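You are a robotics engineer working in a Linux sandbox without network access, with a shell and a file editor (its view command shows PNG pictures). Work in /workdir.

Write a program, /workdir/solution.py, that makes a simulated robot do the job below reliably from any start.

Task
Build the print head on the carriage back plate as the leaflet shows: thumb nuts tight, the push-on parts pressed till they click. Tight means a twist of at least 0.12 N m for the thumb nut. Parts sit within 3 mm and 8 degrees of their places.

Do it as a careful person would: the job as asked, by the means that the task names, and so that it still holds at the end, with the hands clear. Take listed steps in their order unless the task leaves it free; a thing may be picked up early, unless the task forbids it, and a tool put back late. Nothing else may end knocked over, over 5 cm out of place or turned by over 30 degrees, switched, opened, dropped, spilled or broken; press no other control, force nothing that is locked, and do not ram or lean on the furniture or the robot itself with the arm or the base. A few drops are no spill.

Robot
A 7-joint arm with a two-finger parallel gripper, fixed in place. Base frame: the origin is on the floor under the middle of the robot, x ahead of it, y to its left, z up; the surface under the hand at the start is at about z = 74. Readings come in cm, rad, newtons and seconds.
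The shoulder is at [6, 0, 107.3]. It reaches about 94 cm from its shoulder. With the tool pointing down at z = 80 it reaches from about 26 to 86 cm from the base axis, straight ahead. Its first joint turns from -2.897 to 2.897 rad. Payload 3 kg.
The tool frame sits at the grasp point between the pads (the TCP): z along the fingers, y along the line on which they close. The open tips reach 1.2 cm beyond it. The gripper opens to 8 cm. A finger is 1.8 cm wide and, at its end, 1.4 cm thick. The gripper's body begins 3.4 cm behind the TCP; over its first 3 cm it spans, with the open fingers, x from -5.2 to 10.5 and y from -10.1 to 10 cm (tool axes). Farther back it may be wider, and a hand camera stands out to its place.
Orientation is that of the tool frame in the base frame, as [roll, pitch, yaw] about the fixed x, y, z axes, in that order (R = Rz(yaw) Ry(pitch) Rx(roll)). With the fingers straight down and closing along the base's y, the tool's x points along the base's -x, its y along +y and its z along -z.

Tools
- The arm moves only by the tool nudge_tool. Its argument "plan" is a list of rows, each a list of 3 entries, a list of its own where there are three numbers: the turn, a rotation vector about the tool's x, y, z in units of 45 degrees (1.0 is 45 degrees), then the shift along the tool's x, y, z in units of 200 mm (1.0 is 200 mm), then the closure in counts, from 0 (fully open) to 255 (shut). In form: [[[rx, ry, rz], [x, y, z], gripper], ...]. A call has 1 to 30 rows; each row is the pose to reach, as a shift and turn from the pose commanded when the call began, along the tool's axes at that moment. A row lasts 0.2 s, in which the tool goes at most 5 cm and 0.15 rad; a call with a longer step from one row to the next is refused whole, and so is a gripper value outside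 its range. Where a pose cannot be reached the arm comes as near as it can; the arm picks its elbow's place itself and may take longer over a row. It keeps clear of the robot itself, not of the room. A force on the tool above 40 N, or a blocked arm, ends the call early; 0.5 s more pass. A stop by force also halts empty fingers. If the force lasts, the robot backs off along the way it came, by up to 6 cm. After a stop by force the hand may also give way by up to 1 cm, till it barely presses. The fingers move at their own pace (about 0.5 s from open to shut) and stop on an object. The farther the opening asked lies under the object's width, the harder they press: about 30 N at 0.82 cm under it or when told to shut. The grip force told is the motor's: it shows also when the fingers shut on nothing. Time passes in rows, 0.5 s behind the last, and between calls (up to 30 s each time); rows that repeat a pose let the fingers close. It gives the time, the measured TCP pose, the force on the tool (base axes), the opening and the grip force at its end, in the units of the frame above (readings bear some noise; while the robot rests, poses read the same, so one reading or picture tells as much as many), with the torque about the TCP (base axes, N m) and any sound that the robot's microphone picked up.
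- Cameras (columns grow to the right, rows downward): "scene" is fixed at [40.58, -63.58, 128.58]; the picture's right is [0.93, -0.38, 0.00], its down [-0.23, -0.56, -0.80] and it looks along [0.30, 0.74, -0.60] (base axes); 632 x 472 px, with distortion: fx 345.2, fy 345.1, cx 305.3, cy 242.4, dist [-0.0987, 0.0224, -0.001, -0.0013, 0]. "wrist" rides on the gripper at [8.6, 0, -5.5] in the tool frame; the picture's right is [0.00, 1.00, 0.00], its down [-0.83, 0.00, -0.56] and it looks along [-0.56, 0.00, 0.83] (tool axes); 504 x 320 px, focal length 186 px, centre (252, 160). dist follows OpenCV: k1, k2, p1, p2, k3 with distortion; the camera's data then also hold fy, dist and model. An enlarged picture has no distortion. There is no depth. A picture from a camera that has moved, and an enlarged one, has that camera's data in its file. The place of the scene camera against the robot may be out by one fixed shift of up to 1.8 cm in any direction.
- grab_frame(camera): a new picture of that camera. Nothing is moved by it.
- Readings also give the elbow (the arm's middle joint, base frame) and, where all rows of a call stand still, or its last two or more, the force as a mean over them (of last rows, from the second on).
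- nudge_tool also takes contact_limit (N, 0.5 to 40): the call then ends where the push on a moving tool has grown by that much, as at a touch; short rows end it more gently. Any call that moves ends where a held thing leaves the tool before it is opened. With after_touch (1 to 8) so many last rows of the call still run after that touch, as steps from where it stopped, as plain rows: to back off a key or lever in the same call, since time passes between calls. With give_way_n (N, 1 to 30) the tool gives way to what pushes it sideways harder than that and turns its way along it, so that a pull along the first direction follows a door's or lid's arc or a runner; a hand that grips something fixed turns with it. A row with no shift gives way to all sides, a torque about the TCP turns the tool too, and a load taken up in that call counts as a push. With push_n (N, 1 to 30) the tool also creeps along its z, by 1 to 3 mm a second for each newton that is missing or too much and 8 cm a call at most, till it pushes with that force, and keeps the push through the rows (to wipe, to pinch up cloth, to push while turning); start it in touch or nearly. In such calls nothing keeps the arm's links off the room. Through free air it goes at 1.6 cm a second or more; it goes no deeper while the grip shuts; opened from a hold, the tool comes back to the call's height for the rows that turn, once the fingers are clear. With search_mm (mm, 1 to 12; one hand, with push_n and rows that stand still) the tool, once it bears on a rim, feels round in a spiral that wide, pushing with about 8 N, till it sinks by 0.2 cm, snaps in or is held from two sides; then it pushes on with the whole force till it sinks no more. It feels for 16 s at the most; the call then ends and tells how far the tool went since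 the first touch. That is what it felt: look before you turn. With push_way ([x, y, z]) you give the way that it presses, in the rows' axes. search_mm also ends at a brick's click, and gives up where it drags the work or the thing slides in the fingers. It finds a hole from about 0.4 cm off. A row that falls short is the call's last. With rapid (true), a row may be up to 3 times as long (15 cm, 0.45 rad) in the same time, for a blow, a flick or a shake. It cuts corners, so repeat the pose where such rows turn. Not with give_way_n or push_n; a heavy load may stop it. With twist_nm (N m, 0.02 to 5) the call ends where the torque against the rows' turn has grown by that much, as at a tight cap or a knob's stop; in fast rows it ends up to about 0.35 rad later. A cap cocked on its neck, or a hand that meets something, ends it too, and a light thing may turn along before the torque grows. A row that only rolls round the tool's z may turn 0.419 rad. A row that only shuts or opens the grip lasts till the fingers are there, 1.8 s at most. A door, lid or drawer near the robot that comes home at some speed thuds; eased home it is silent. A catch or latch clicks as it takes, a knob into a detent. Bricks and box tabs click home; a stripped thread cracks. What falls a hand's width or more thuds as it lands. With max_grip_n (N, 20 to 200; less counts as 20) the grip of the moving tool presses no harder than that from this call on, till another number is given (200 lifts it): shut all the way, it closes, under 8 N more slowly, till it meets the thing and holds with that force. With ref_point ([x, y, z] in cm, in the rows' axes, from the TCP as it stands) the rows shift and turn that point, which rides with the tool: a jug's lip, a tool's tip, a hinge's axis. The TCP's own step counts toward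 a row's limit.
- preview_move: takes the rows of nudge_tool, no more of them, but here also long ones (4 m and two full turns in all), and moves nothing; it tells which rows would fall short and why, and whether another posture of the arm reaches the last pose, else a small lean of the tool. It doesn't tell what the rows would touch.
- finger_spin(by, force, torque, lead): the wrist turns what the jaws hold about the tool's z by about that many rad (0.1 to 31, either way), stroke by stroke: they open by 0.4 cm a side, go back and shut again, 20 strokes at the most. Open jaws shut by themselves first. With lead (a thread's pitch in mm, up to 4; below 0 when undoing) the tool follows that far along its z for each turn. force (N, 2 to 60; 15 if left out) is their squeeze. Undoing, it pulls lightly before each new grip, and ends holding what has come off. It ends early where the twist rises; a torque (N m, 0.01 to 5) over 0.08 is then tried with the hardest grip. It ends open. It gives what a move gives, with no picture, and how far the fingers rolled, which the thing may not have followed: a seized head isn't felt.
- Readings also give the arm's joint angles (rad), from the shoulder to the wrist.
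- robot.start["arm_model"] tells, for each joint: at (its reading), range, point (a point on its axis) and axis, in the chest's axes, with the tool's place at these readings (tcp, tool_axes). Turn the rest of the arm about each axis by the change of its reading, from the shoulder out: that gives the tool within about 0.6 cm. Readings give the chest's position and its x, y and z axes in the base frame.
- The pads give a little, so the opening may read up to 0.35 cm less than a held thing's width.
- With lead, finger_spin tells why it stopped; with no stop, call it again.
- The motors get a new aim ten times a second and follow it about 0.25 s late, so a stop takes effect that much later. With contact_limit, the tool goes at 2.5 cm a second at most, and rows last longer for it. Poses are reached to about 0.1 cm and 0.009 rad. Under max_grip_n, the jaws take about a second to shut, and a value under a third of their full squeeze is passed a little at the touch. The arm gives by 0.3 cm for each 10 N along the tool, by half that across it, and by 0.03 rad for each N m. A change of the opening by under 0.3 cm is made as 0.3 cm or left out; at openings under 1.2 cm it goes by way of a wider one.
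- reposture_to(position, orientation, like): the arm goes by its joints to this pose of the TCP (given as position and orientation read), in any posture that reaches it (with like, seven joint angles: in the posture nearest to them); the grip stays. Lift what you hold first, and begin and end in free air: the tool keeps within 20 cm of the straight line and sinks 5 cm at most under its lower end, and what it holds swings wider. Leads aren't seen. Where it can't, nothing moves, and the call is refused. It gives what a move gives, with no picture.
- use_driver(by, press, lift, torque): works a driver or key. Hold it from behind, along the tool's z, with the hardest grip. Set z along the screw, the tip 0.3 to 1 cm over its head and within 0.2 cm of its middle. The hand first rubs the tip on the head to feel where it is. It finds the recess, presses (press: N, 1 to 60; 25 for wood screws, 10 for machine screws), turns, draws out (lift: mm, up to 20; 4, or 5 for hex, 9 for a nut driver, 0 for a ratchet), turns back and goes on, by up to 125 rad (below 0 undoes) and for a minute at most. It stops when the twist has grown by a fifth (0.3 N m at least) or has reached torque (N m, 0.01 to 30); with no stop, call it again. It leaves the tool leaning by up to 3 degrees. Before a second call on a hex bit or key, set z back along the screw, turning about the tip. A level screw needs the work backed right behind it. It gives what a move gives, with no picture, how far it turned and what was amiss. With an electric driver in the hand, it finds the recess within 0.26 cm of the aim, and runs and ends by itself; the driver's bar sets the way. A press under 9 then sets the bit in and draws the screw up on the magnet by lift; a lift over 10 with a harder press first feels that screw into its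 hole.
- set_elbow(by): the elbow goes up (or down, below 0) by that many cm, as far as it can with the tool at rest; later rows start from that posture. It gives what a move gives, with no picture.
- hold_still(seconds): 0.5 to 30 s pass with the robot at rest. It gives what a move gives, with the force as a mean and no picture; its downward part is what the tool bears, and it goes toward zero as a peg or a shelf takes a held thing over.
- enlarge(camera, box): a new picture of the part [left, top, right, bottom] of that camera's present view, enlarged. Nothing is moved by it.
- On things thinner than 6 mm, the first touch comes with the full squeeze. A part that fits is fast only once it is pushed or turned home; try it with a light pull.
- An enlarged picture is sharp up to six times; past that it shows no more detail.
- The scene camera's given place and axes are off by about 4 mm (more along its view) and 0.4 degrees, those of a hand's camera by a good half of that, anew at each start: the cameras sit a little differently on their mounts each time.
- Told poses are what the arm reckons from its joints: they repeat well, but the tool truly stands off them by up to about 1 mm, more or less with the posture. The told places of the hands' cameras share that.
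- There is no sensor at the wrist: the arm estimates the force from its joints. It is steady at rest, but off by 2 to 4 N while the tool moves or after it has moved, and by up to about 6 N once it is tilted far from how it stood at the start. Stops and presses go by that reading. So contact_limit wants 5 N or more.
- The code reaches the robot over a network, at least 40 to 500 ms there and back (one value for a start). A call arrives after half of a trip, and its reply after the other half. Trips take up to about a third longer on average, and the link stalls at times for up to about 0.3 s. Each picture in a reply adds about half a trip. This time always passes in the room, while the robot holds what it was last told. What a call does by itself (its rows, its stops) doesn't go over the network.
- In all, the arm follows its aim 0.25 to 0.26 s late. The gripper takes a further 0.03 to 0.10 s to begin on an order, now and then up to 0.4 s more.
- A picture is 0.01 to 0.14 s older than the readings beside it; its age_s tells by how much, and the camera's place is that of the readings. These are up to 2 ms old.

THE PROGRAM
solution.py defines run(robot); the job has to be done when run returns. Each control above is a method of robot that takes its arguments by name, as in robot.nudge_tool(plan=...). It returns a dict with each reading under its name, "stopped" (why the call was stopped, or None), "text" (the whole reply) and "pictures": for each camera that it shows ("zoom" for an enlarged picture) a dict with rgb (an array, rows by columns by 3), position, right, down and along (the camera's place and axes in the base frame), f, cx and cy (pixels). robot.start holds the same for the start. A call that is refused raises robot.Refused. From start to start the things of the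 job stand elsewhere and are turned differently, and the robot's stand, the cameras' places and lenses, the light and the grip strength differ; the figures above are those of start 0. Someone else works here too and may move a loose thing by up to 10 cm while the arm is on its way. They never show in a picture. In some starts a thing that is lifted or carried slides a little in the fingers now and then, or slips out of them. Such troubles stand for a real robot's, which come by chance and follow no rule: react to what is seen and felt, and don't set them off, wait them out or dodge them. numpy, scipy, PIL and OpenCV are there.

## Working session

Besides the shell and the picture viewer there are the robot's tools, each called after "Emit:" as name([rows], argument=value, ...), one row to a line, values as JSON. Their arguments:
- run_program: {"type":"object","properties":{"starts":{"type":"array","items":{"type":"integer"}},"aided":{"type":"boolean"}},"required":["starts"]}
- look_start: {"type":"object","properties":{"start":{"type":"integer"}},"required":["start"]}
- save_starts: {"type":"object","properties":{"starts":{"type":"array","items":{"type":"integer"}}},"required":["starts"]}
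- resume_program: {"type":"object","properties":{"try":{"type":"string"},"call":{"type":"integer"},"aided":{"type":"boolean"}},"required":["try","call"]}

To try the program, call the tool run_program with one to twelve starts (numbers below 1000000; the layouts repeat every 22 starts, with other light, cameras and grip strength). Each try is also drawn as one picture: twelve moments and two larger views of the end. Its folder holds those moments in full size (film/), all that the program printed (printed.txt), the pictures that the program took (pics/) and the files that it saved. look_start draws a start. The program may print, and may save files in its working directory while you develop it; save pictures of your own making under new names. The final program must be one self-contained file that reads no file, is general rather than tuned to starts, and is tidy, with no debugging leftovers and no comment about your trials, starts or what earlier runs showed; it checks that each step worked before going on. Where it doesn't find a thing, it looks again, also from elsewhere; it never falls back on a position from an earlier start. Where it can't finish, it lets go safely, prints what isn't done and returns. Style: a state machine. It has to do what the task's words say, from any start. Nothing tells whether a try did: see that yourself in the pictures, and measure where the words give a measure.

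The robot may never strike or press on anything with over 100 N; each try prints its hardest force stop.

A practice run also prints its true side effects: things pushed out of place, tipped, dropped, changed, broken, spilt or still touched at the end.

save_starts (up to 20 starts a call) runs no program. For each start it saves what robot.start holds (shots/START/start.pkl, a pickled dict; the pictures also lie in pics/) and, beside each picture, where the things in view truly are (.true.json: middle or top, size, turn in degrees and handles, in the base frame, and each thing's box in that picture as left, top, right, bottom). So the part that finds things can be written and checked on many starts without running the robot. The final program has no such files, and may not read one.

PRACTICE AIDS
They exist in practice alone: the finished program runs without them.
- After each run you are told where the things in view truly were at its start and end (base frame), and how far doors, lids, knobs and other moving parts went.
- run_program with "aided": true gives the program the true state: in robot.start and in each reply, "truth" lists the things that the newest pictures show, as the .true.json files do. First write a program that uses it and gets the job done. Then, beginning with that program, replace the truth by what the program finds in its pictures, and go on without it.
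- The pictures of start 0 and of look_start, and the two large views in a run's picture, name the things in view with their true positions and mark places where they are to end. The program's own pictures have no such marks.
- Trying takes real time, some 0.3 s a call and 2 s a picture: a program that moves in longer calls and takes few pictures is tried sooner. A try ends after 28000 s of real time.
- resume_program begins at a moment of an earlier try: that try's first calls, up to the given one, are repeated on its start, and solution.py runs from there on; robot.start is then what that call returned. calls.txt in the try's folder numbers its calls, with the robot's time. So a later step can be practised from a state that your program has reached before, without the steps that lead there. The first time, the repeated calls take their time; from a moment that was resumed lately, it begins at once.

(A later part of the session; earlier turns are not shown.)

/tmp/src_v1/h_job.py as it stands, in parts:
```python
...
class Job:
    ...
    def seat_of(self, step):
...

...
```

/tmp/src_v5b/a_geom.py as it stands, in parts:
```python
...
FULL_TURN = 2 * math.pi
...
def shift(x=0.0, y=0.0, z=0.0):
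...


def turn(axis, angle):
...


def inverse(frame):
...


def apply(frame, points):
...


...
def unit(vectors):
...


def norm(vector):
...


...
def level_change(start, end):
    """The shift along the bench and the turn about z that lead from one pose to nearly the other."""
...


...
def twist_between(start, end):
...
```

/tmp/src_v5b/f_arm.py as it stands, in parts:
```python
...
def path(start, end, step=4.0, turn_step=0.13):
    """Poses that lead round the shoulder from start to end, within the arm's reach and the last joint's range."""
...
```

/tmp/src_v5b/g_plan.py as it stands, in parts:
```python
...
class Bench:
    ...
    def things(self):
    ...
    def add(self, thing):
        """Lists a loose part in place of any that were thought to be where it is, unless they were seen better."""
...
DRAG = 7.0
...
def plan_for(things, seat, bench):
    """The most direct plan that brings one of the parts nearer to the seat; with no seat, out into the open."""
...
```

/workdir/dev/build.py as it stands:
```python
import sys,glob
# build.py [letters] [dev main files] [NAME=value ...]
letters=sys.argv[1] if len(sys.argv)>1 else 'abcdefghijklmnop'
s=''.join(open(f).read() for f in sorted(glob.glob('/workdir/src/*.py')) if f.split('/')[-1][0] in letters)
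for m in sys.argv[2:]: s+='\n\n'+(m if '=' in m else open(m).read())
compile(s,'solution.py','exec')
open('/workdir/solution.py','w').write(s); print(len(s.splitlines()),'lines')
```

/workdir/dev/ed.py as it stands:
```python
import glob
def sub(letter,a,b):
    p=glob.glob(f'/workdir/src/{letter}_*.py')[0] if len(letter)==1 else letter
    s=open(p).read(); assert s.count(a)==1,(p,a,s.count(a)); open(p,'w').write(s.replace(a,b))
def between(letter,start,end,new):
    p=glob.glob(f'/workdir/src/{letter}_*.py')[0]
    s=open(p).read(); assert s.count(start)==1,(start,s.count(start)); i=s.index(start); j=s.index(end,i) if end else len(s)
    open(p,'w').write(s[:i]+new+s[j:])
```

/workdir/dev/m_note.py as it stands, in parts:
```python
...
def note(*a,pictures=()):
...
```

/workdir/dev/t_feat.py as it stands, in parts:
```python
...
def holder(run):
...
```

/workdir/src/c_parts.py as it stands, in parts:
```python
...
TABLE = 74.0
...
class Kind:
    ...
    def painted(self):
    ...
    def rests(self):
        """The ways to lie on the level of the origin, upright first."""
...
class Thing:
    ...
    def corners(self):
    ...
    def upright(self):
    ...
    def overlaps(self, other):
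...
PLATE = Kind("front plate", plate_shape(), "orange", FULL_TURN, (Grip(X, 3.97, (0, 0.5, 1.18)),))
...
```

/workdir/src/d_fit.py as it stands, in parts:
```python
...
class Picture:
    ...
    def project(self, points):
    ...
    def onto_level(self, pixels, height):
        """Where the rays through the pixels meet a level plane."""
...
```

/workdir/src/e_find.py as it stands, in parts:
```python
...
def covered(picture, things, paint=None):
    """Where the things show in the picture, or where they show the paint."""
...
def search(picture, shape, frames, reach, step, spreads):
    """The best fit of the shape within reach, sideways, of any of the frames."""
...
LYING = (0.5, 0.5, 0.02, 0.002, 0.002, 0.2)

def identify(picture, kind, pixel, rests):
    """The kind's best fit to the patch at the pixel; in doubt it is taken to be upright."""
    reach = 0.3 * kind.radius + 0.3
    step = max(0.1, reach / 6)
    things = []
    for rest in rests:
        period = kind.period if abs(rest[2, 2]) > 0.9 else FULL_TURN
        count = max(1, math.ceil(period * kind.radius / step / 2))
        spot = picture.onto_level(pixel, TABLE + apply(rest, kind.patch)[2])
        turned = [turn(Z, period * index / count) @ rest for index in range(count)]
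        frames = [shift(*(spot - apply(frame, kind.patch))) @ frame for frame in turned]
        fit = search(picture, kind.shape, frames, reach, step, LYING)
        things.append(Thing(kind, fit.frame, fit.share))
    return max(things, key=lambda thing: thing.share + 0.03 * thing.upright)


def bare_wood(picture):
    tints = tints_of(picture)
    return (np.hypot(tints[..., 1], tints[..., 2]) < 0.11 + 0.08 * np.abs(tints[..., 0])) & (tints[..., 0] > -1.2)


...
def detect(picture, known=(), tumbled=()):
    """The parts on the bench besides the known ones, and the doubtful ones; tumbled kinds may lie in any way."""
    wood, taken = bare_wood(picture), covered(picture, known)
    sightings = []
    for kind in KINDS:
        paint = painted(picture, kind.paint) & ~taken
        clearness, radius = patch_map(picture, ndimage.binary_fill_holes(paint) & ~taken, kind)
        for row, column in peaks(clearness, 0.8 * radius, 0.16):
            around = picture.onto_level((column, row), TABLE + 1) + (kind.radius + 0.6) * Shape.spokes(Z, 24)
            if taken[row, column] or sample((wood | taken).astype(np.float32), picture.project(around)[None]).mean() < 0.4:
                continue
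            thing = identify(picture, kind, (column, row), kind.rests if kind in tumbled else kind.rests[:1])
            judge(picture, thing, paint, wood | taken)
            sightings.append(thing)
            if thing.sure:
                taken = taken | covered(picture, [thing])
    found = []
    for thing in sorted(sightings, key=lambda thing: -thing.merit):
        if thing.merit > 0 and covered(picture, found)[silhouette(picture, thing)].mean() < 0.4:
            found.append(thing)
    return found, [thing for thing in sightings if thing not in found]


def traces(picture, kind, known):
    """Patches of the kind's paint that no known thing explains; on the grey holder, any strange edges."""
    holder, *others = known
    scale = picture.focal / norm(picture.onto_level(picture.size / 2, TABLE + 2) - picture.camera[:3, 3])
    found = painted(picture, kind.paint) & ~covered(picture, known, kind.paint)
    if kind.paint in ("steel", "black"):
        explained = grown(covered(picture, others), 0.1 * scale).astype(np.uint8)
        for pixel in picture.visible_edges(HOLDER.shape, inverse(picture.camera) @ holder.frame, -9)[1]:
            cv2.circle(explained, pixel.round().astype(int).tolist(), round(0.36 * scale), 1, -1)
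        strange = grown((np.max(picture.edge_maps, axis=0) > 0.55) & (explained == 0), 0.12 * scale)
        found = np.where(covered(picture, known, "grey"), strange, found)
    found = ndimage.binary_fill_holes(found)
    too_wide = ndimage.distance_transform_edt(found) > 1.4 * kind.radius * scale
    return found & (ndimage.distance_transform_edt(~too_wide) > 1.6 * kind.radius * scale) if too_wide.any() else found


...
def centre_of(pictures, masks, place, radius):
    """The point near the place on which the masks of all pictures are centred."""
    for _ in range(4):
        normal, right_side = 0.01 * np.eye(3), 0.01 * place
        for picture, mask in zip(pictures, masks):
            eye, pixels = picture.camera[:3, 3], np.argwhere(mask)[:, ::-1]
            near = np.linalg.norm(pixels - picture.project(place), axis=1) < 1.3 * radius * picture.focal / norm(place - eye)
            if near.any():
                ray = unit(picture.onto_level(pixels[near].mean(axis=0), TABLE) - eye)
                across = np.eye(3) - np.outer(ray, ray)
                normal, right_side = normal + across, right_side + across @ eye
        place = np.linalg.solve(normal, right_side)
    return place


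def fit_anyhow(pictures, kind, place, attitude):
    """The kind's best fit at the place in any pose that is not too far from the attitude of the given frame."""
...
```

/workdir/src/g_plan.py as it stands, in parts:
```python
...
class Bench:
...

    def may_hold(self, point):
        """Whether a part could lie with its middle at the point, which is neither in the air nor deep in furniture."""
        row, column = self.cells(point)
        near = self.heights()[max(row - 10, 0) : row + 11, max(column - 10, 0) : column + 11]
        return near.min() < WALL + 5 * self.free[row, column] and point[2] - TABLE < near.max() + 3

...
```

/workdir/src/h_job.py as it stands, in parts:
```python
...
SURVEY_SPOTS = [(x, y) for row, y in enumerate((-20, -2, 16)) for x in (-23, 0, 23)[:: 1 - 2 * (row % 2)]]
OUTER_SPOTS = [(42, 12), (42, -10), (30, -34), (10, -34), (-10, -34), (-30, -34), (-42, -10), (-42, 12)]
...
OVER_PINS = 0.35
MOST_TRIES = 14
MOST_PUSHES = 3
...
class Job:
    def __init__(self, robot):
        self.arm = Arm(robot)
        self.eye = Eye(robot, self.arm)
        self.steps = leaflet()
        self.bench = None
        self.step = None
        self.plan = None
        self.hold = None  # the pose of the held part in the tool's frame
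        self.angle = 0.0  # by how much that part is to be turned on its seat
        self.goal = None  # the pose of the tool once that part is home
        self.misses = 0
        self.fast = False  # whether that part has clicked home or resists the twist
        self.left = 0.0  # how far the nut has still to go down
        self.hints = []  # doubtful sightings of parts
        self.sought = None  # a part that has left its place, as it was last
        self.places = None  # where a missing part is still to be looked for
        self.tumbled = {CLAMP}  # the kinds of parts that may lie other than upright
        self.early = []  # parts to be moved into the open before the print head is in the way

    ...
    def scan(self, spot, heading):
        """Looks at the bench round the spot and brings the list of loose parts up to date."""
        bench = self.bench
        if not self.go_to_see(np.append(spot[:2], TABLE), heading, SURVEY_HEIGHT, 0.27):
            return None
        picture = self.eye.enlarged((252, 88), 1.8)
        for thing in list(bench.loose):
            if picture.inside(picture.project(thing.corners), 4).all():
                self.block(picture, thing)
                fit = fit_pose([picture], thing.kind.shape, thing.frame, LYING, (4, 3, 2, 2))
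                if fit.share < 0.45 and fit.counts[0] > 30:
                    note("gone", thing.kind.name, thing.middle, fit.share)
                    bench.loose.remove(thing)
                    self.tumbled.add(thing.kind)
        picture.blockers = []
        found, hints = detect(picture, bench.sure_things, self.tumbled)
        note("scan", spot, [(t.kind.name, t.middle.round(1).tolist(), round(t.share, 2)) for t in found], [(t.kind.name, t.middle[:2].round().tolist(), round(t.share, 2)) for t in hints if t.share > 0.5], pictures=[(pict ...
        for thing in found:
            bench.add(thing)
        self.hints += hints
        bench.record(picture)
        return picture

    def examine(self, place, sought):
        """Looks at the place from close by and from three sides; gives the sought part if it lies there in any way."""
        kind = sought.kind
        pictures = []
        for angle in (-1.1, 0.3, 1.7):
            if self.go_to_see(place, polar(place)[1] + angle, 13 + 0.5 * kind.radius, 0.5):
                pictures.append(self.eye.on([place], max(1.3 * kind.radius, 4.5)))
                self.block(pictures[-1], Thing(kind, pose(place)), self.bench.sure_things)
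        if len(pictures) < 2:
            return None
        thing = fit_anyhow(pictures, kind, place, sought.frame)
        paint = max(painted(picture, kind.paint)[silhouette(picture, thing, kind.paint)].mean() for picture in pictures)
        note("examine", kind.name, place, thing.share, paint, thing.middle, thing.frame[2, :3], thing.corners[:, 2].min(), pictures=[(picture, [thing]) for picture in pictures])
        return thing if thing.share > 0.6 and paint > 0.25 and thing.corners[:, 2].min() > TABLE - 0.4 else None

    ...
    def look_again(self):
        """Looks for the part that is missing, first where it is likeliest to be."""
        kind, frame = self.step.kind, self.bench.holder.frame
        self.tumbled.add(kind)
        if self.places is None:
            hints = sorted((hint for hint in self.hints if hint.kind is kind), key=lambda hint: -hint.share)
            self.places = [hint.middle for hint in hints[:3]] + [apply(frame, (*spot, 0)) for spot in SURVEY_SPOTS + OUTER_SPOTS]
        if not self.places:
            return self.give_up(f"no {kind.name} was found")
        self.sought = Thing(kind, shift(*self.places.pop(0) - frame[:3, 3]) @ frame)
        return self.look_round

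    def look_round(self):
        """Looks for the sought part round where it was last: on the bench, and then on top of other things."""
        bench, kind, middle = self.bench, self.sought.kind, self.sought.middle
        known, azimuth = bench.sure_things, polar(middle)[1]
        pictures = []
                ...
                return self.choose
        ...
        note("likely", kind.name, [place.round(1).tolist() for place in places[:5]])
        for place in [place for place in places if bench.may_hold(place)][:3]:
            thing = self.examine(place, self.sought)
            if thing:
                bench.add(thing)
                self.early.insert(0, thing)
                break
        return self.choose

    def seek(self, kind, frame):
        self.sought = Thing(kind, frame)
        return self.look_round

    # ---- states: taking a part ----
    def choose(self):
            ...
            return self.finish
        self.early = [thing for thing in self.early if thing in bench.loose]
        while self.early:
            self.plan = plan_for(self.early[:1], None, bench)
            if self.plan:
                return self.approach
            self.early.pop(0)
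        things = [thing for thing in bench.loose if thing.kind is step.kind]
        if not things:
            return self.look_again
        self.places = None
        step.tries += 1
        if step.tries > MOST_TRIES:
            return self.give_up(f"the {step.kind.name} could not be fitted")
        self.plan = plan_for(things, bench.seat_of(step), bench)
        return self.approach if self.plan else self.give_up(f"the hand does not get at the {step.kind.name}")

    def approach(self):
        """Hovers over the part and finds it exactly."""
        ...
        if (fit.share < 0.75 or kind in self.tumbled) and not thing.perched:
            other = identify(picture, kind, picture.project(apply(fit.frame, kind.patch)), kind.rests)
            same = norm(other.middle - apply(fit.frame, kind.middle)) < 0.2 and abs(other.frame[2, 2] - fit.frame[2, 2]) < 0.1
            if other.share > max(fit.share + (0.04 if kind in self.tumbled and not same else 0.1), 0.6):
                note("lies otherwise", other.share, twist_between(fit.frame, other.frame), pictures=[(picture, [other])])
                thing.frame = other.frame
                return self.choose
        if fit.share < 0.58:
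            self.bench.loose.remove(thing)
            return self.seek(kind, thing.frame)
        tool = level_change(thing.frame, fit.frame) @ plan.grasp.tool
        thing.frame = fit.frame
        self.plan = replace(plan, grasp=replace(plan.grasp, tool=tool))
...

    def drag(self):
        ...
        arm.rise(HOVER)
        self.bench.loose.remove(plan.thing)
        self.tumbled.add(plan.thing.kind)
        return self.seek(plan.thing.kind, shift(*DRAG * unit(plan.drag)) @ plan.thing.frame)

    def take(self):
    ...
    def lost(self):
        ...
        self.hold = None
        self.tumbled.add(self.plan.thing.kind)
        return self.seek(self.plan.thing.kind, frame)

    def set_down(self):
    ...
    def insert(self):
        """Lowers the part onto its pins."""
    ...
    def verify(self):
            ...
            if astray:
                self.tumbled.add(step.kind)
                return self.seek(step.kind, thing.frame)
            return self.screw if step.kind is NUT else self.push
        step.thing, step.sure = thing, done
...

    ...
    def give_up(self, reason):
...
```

```bash
cd /workdir; python3 - <<'E'
import sys; sys.path.insert(0,'dev')
from ed import *
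sub('e','''    found = painted(picture, kind.paint) & ~covered(picture, known, kind.paint)
    if kind.paint in''','''    found = ndimage.binary_fill_holes(painted(picture, kind.paint)) & ~covered(picture, known, kind.paint)
    if kind.paint in''')
sub('e','round(0.36 * scale), 1, -1)','round(0.48 * scale), 1, -1)')
sub('e','''(explained == 0), 0.12 * scale)''','''(explained == 0), 0.15 * scale)''')
sub('e','''    found = ndimage.binary_fill_holes(found)
    too_wide''','''    too_wide''')
sub('e','''        place = np.linalg.solve(normal, right_side)
''','''        place = np.maximum(np.linalg.solve(normal, right_side), (-math.inf, -math.inf, TABLE + 0.4))
''')
between('e','def identify(','def bare_wood(','''def identify(picture, kind, pixel, rests):
    """The kind's best fit to the patch at the pixel; in doubt it is taken to be upright."""
    reach = 0.3 * kind.radius + 0.3
    step = max(0.1, reach / 6)
    fits = []
    for rest in rests:
        period = kind.period if abs(rest[2, 2]) > 0.9 else FULL_TURN
        count = max(1, math.ceil(period * kind.radius / step / 2))
        spot = picture.onto_level(pixel, TABLE + apply(rest, kind.patch)[2])
        turned = [turn(Z, period * index / count) @ rest for index in range(count)]
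        frames = [shift(*(spot - apply(frame, kind.patch))) @ frame for frame in turned]
        fits.append(search(picture, kind.shape, frames, reach, step, LYING))
    return max(fits, key=lambda fit: fit.evidence + 0.02 * sum(fit.counts) * (fit is fits[0] and fit.evidence > 0))


''')
sub('e','''            thing = identify(picture, kind, (column, row), kind.rests if kind in tumbled else kind.rests[:1])
''','''            fit = identify(picture, kind, (column, row), kind.rests if kind in tumbled else kind.rests[:1])
            thing = Thing(kind, fit.frame, fit.share)
''')
sub('g','''    def may_hold(self, point):''','''    def has_room_for(self, thing):
        """Whether a part can be where it seems to be: not in the bench, the holder, a loose part or one of its kind."""
        x, y, z = apply(inverse(self.holder.frame), thing.middle)
        in_holder = abs(x) < 8.8 and abs(y - 0.5) < 5.2 and not thing.perched
        others = [other for other in self.sure_things if other.kind is thing.kind or (other in self.loose and other.kind is not PLATE)]
        return thing.corners[:, 2].min() > TABLE - 0.4 and not in_holder and not any(other.overlaps(thing) for other in others)

    def may_hold(self, point):''')
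sub('g','x, y, z = apply(inverse(self.holder.frame), thing.middle)','x, y, _ = apply(inverse(self.holder.frame), thing.middle)')
sub('h','''        for thing in found:
            bench.add(thing)
''','''        for thing in filter(bench.has_room_for, found):
            bench.add(thing)
''')
sub('h','''        thing = fit_anyhow(pictures, kind, place, sought.frame)
''','''        masks = [traces(picture, kind, self.bench.sure_things) for picture in pictures]
        thing = fit_anyhow(pictures, kind, centre_of(pictures, masks, place, kind.radius), sought.frame)
''')
sub('h','''thing.share > 0.6 and paint > 0.25 and thing.corners[:, 2].min() > TABLE - 0.4 else None''','''thing.share > 0.63 and paint > 0.25 and self.bench.has_room_for(thing) else None''')
sub('h','''        for place in [place for place in places if bench.may_hold(place)][:3]:
            thing = self.examine(place, self.sought)
            if thing:
                bench.add(thing)
                self.early.insert(0, thing)
                break
        return self.choose

    def seek(self, kind, frame):
        self.sought = Thing(kind, frame)
        return self.look_round
''','''        fresh = [place for place in places if bench.may_hold(place) and all(norm(place - old) > 1 for old in self.searched)]
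        for place in fresh[:3]:
            thing = self.examine(place, self.sought)
            if thing:
                bench.add(thing)
                self.early.insert(0, thing)
                break
            self.searched.append(place)
        return self.choose

    def seek(self, thing):
        """Strikes a part off the list, to be looked for anew."""
        self.bench.loose = [other for other in self.bench.loose if other is not thing]
        self.tumbled.add(thing.kind)
        self.sought, self.searched = thing, []
        return self.look_round
''')
sub('h','''        self.places = None  # where''','''        self.searched = []  # where it has been looked for from close by
        self.places = None  # where''')
sub('h','''            self.places = [hint.middle for hint in hints[:3]] + [apply(frame, (*spot, 0)) for spot in SURVEY_SPOTS + OUTER_SPOTS]''','''            spots = [apply(frame, (*spot, 0)) for spot in sorted(SURVEY_SPOTS + OUTER_SPOTS, key=norm)]
            self.places = spots[:1] + [hint.middle for hint in hints[:2]] + spots[1:]''')
sub('h','''        if step.tries > MOST_TRIES:
            return self.give_up(f"the {step.kind.name} could not be fitted")
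        self.plan = plan_for(things, bench.seat_of(step), bench)
        return self.approach if self.plan else self.give_up(f"the hand does not get at the {step.kind.name}")
''','''        if step.tries > MOST_TRIES:
            return self.give_up(f"the {step.kind.name} could not be fitted")
        self.plan = plan_for(things, bench.seat_of(step), bench)
        return self.approach if self.plan else self.seek(things[0])
''')
between('h','''            other = identify(picture, kind, picture.project''','''        tool = level_change(thing.frame, fit.frame) @ plan.grasp.tool''','''            other = identify(picture, kind, picture.project(apply(fit.frame, kind.patch)), kind.rests)
            if other.share > 0.6 and other.evidence > 1.2 * fit.evidence + 5:
                note("lies otherwise", other.share, other.evidence, fit.evidence, twist_between(fit.frame, other.frame), pictures=[(picture, [Thing(kind, other.frame)])])
                thing.frame = other.frame
                return self.choose
        if fit.share < 0.58:
            return self.seek(thing)
''')
sub('h','''        self.bench.loose.remove(plan.thing)
        self.tumbled.add(plan.thing.kind)
        return self.seek(plan.thing.kind, shift(*DRAG * unit(plan.drag)) @ plan.thing.frame)
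''','''        plan.thing.frame = shift(*DRAG * unit(plan.drag)) @ plan.thing.frame
        return self.seek(plan.thing)
''')
sub('h','''        self.bench.loose.remove(thing)
        self.tumbled.add(thing.kind)
        return self.seek(thing.kind, thing.frame)
''','''        return self.seek(thing)
''')
sub('h','''        self.tumbled.add(self.plan.thing.kind)
        return self.seek(self.plan.thing.kind, frame)
''','''        return self.seek(Thing(self.plan.thing.kind, frame))
''')
sub('h','''                self.tumbled.add(step.kind)
                return self.seek(step.kind, thing.frame)
''','''                return self.seek(thing)
''')
E
grep -n "seek(" src/h_job.py; python3 dev/build.py abcdefgh dev/m_note.py; python3 dev/t_lost.py rank 025_start11 025_start13 | cut -c1-200; cat dev/t_det2.py
```

```text
265:    def seek(self, thing):
295:        return self.approach if self.plan else self.seek(things[0])
315:            return self.seek(thing)
330:        return self.seek(plan.thing)
352:        return self.seek(thing)
362:        return self.seek(Thing(self.plan.thing.kind, frame))
568:                return self.seek(thing)
2339 lines
025_start11 73 spacer [19, 20, 21] 10 [([47.9, 43.2, 75.5], 0)] [[47.9, 43.1, 75.8], [62.9, 61.7, 74.3]]
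025_start11 111 spacer [26, 27, 28] 6 [([47.9, 43.2, 75.5], None)] [[50.6, 72.9, 74.9], [47.6, 43.5, 76.7]]
025_start11 264 spacer [62, 63, 64] 11 [([54.2, 44.4, 75.5], 1), ([47.9, 43.2, 75.5], 0)] [[47.8, 43.3, 75.8], [53.8, 44.2, 75.5]]
025_start11 297 spacer [69, 70, 71] 20 [([54.2, 44.4, 75.5], 0), ([47.9, 43.2, 75.5], None)] [[53.8, 44.4, 75.5], [62.8, 60.6, 74.9]]
025_start11 374 spacer [88, 89, 90] 20 [([54.2, 44.4, 75.5], 4), ([47.9, 43.2, 75.5], 3)] [[63.3, 60.3, 75.2], [61.8, 62.1, 75.2]]
025_start11 407 spacer [95, 96, 97] 15 [([54.2, 44.4, 75.5], None), ([47.9, 43.2, 75.5], 1)] [[47.5, 43.8, 77.3], [48.1, 42.9, 75.2]]
025_start11 783 spacer [175, 176, 177] 0 [([54.2, 44.4, 75.5], None), ([47.9, 43.2, 75.5], None)] []
025_start11 808 spacer [181, 182, 183] 4 [([54.2, 44.4, 75.5], None), ([47.9, 43.2, 75.5], 2)] [[43.5, 26.0, 75.8], [47.7, 42.5, 76.7]]
025_start13 72 spacer [15, 16, 17] 2 [([60.6, 15.5, 75.5], 0)] [[60.6, 15.6, 75.8], [79.8, 9.6, 77.3]]
025_start13 100 spacer [22, 23, 24] 1 [([60.6, 15.5, 75.5], None)] [[59.8, 16.2, 76.7]]
025_start13 132 spacer [29, 30, 31] 6 [([60.6, 15.5, 75.5], None)] [[58.3, 20.6, 81.5], [58.9, 24.2, 74.3]]
025_start13 250 spacer [58, 59, 60] 6 [([60.6, 15.5, 75.5], 0), ([58.3, 16.5, 75.6], 1)] [[60.6, 15.4, 75.8], [58.2, 16.6, 75.5]]
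025_start13 284 spacer [65, 66, 67] 28 [([60.6, 15.5, 75.5], None), ([58.3, 16.5, 75.6], None)] [[82.7, 18.7, 74.9], [82.7, 8.5, 74.3]]
025_start13 467 spacer [103, 104, 105] 3 [([60.6, 15.5, 75.5], 1), ([58.3, 16.4, 75.6], 0)] [[58.1, 16.6, 75.5], [60.8, 15.7, 75.5]]
025_start13 540 spacer [120, 121, 122] 2 [([60.6, 15.5, 75.5], 1), ([58.2, 16.7, 75.6], 0)] [[58.1, 16.7, 75.8], [60.5, 15.5, 75.8]]
025_start13 569 spacer [127, 128, 129] 24 [([60.6, 15.5, 75.5], 4), ([58.2, 16.7, 75.6], 1)] [[82.6, 18.4, 75.2], [58.6, 16.6, 76.1]]
exec(open('/workdir/dev/t_feat.py').read().split("def features")[0])
def survey(run):
    T=truth(run); b=Bench(holder(run))
    for n in scans(run):
        p,d=pic(run,n); p.blockers=[]
        found,h=detect(p,[t for t in b.things if t.sure],{CLAMP})
        for t in found:
            b.add(t)
    want={k:sum(s.kind is k for s in leaflet()) for k in KINDS}
    msg=[f"{k.name}{sum(t.kind is k for t in b.loose)-n:+d}" for k,n in want.items() if sum(t.kind is k for t in b.loose)!=n]
    off=[(n,round(min([norm((t.middle-c)[:2]) for t in b.loose if t.kind.name==n] or [99]),1)) for n,c in T]
    return f"{run} {msg} off {sorted({o for o in off if o[1]>0.45})} doubtful {[(t.kind.name,round(float(t.share),2)) for t in b.loose if not t.sure and t.kind is not WHEEL]}"
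from multiprocessing import Pool
import __main__; __main__.survey=survey; survey.__module__='__main__'
with Pool(2) as P: print('\n'.join(P.map(survey,RUNS,1)))
```

```bash
cd /workdir; python3 - <<'E'
import sys; sys.path.insert(0,'dev')
from ed import *
between('h','''        self.early = [thing for thing in self.early if thing in bench.loose]
        while''','''    def approach(self):''','''        self.early = [thing for thing in self.early if thing in bench.loose]
        things = [thing for thing in bench.loose if thing.kind is step.kind]
        if not things and not self.early:
            return self.look_again
        step.tries += 1
        if step.tries > MOST_TRIES:
            return self.give_up(f"the {step.kind.name} could not be fitted")
        self.places = None
        self.plan = plan_for(self.early[:1], None, bench) if self.early else plan_for(things, bench.seat_of(step), bench)
        if self.plan:
            return self.approach
        if self.early:
            self.early.pop(0)
            return self.choose
        return self.seek(things[0])

''')
sub('h','MOST_TRIES = 14','MOST_TRIES = 18')
E
python3 dev/build.py abcdefgh dev/m_note.py; python3 dev/t_lost.py show 025_start13 284 025_start11 374
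```

```text
2339 lines
```

View /tmp/m.png

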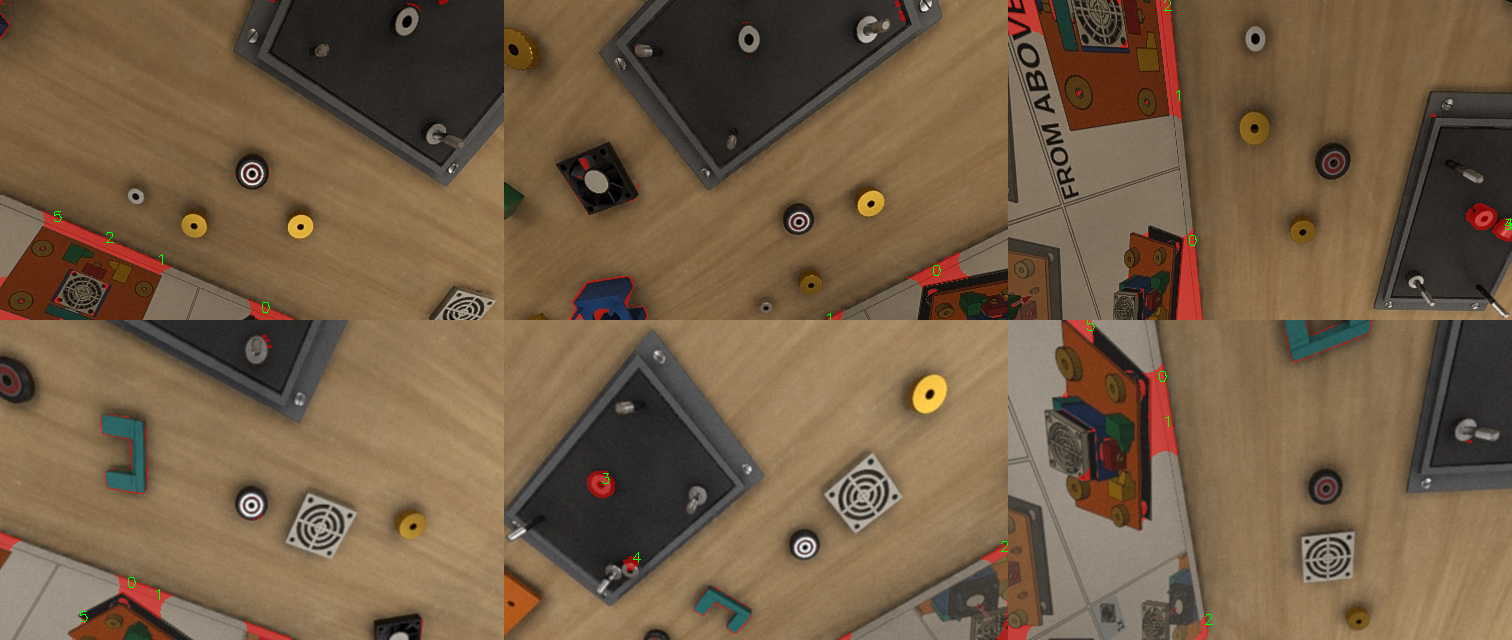

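```bash
cd /workdir && ls && ls src dev && wc -l src/* && ls runs | tail -30
```

```text
dev
pics
runs
shots
solution.py
src
start0
dev:
base.py
build.py
ed.py
lg
m_collect.py
m_note.py
m_reach.py
m_screw.py
mont.py
mount0.npy
mount0b.npy
t_18.py
t_bundle.py
t_cal.py
t_cal0.py
t_cal2.py
t_det.py
t_det2.py
t_dims.py
t_dims2.py
t_feat.py
t_fin.py
t_fin2.py
t_jig.py
t_leaf.py
t_lost.py
t_map.py
t_nut.py
t_ortho.py
t_rel.py
t_sim.py
tools.py

src:
a_geom.py
b_shape.py
c_parts.py
d_fit.py
e_find.py
f_arm.py
g_plan.py
h_job.py
    86 src/a_geom.py
   123 src/b_shape.py
   368 src/c_parts.py
   182 src/d_fit.py
   251 src/e_find.py
   197 src/f_arm.py
   404 src/g_plan.py
   614 src/h_job.py
  2225 total
018_start4
019_start3
020_start10
020_start11
020_start2
020_start5
020_start7
020_start8
021_start10
021_start12
021_start13
021_start14
021_start5
021_start9
022_start15
022_start16
022_start17
022_start18
022_start19
023_start18
024_start10
024_start14
024_start15
024_start16
024_start17
024_start18
025_start11
025_start13
025_start16
025_start19
```

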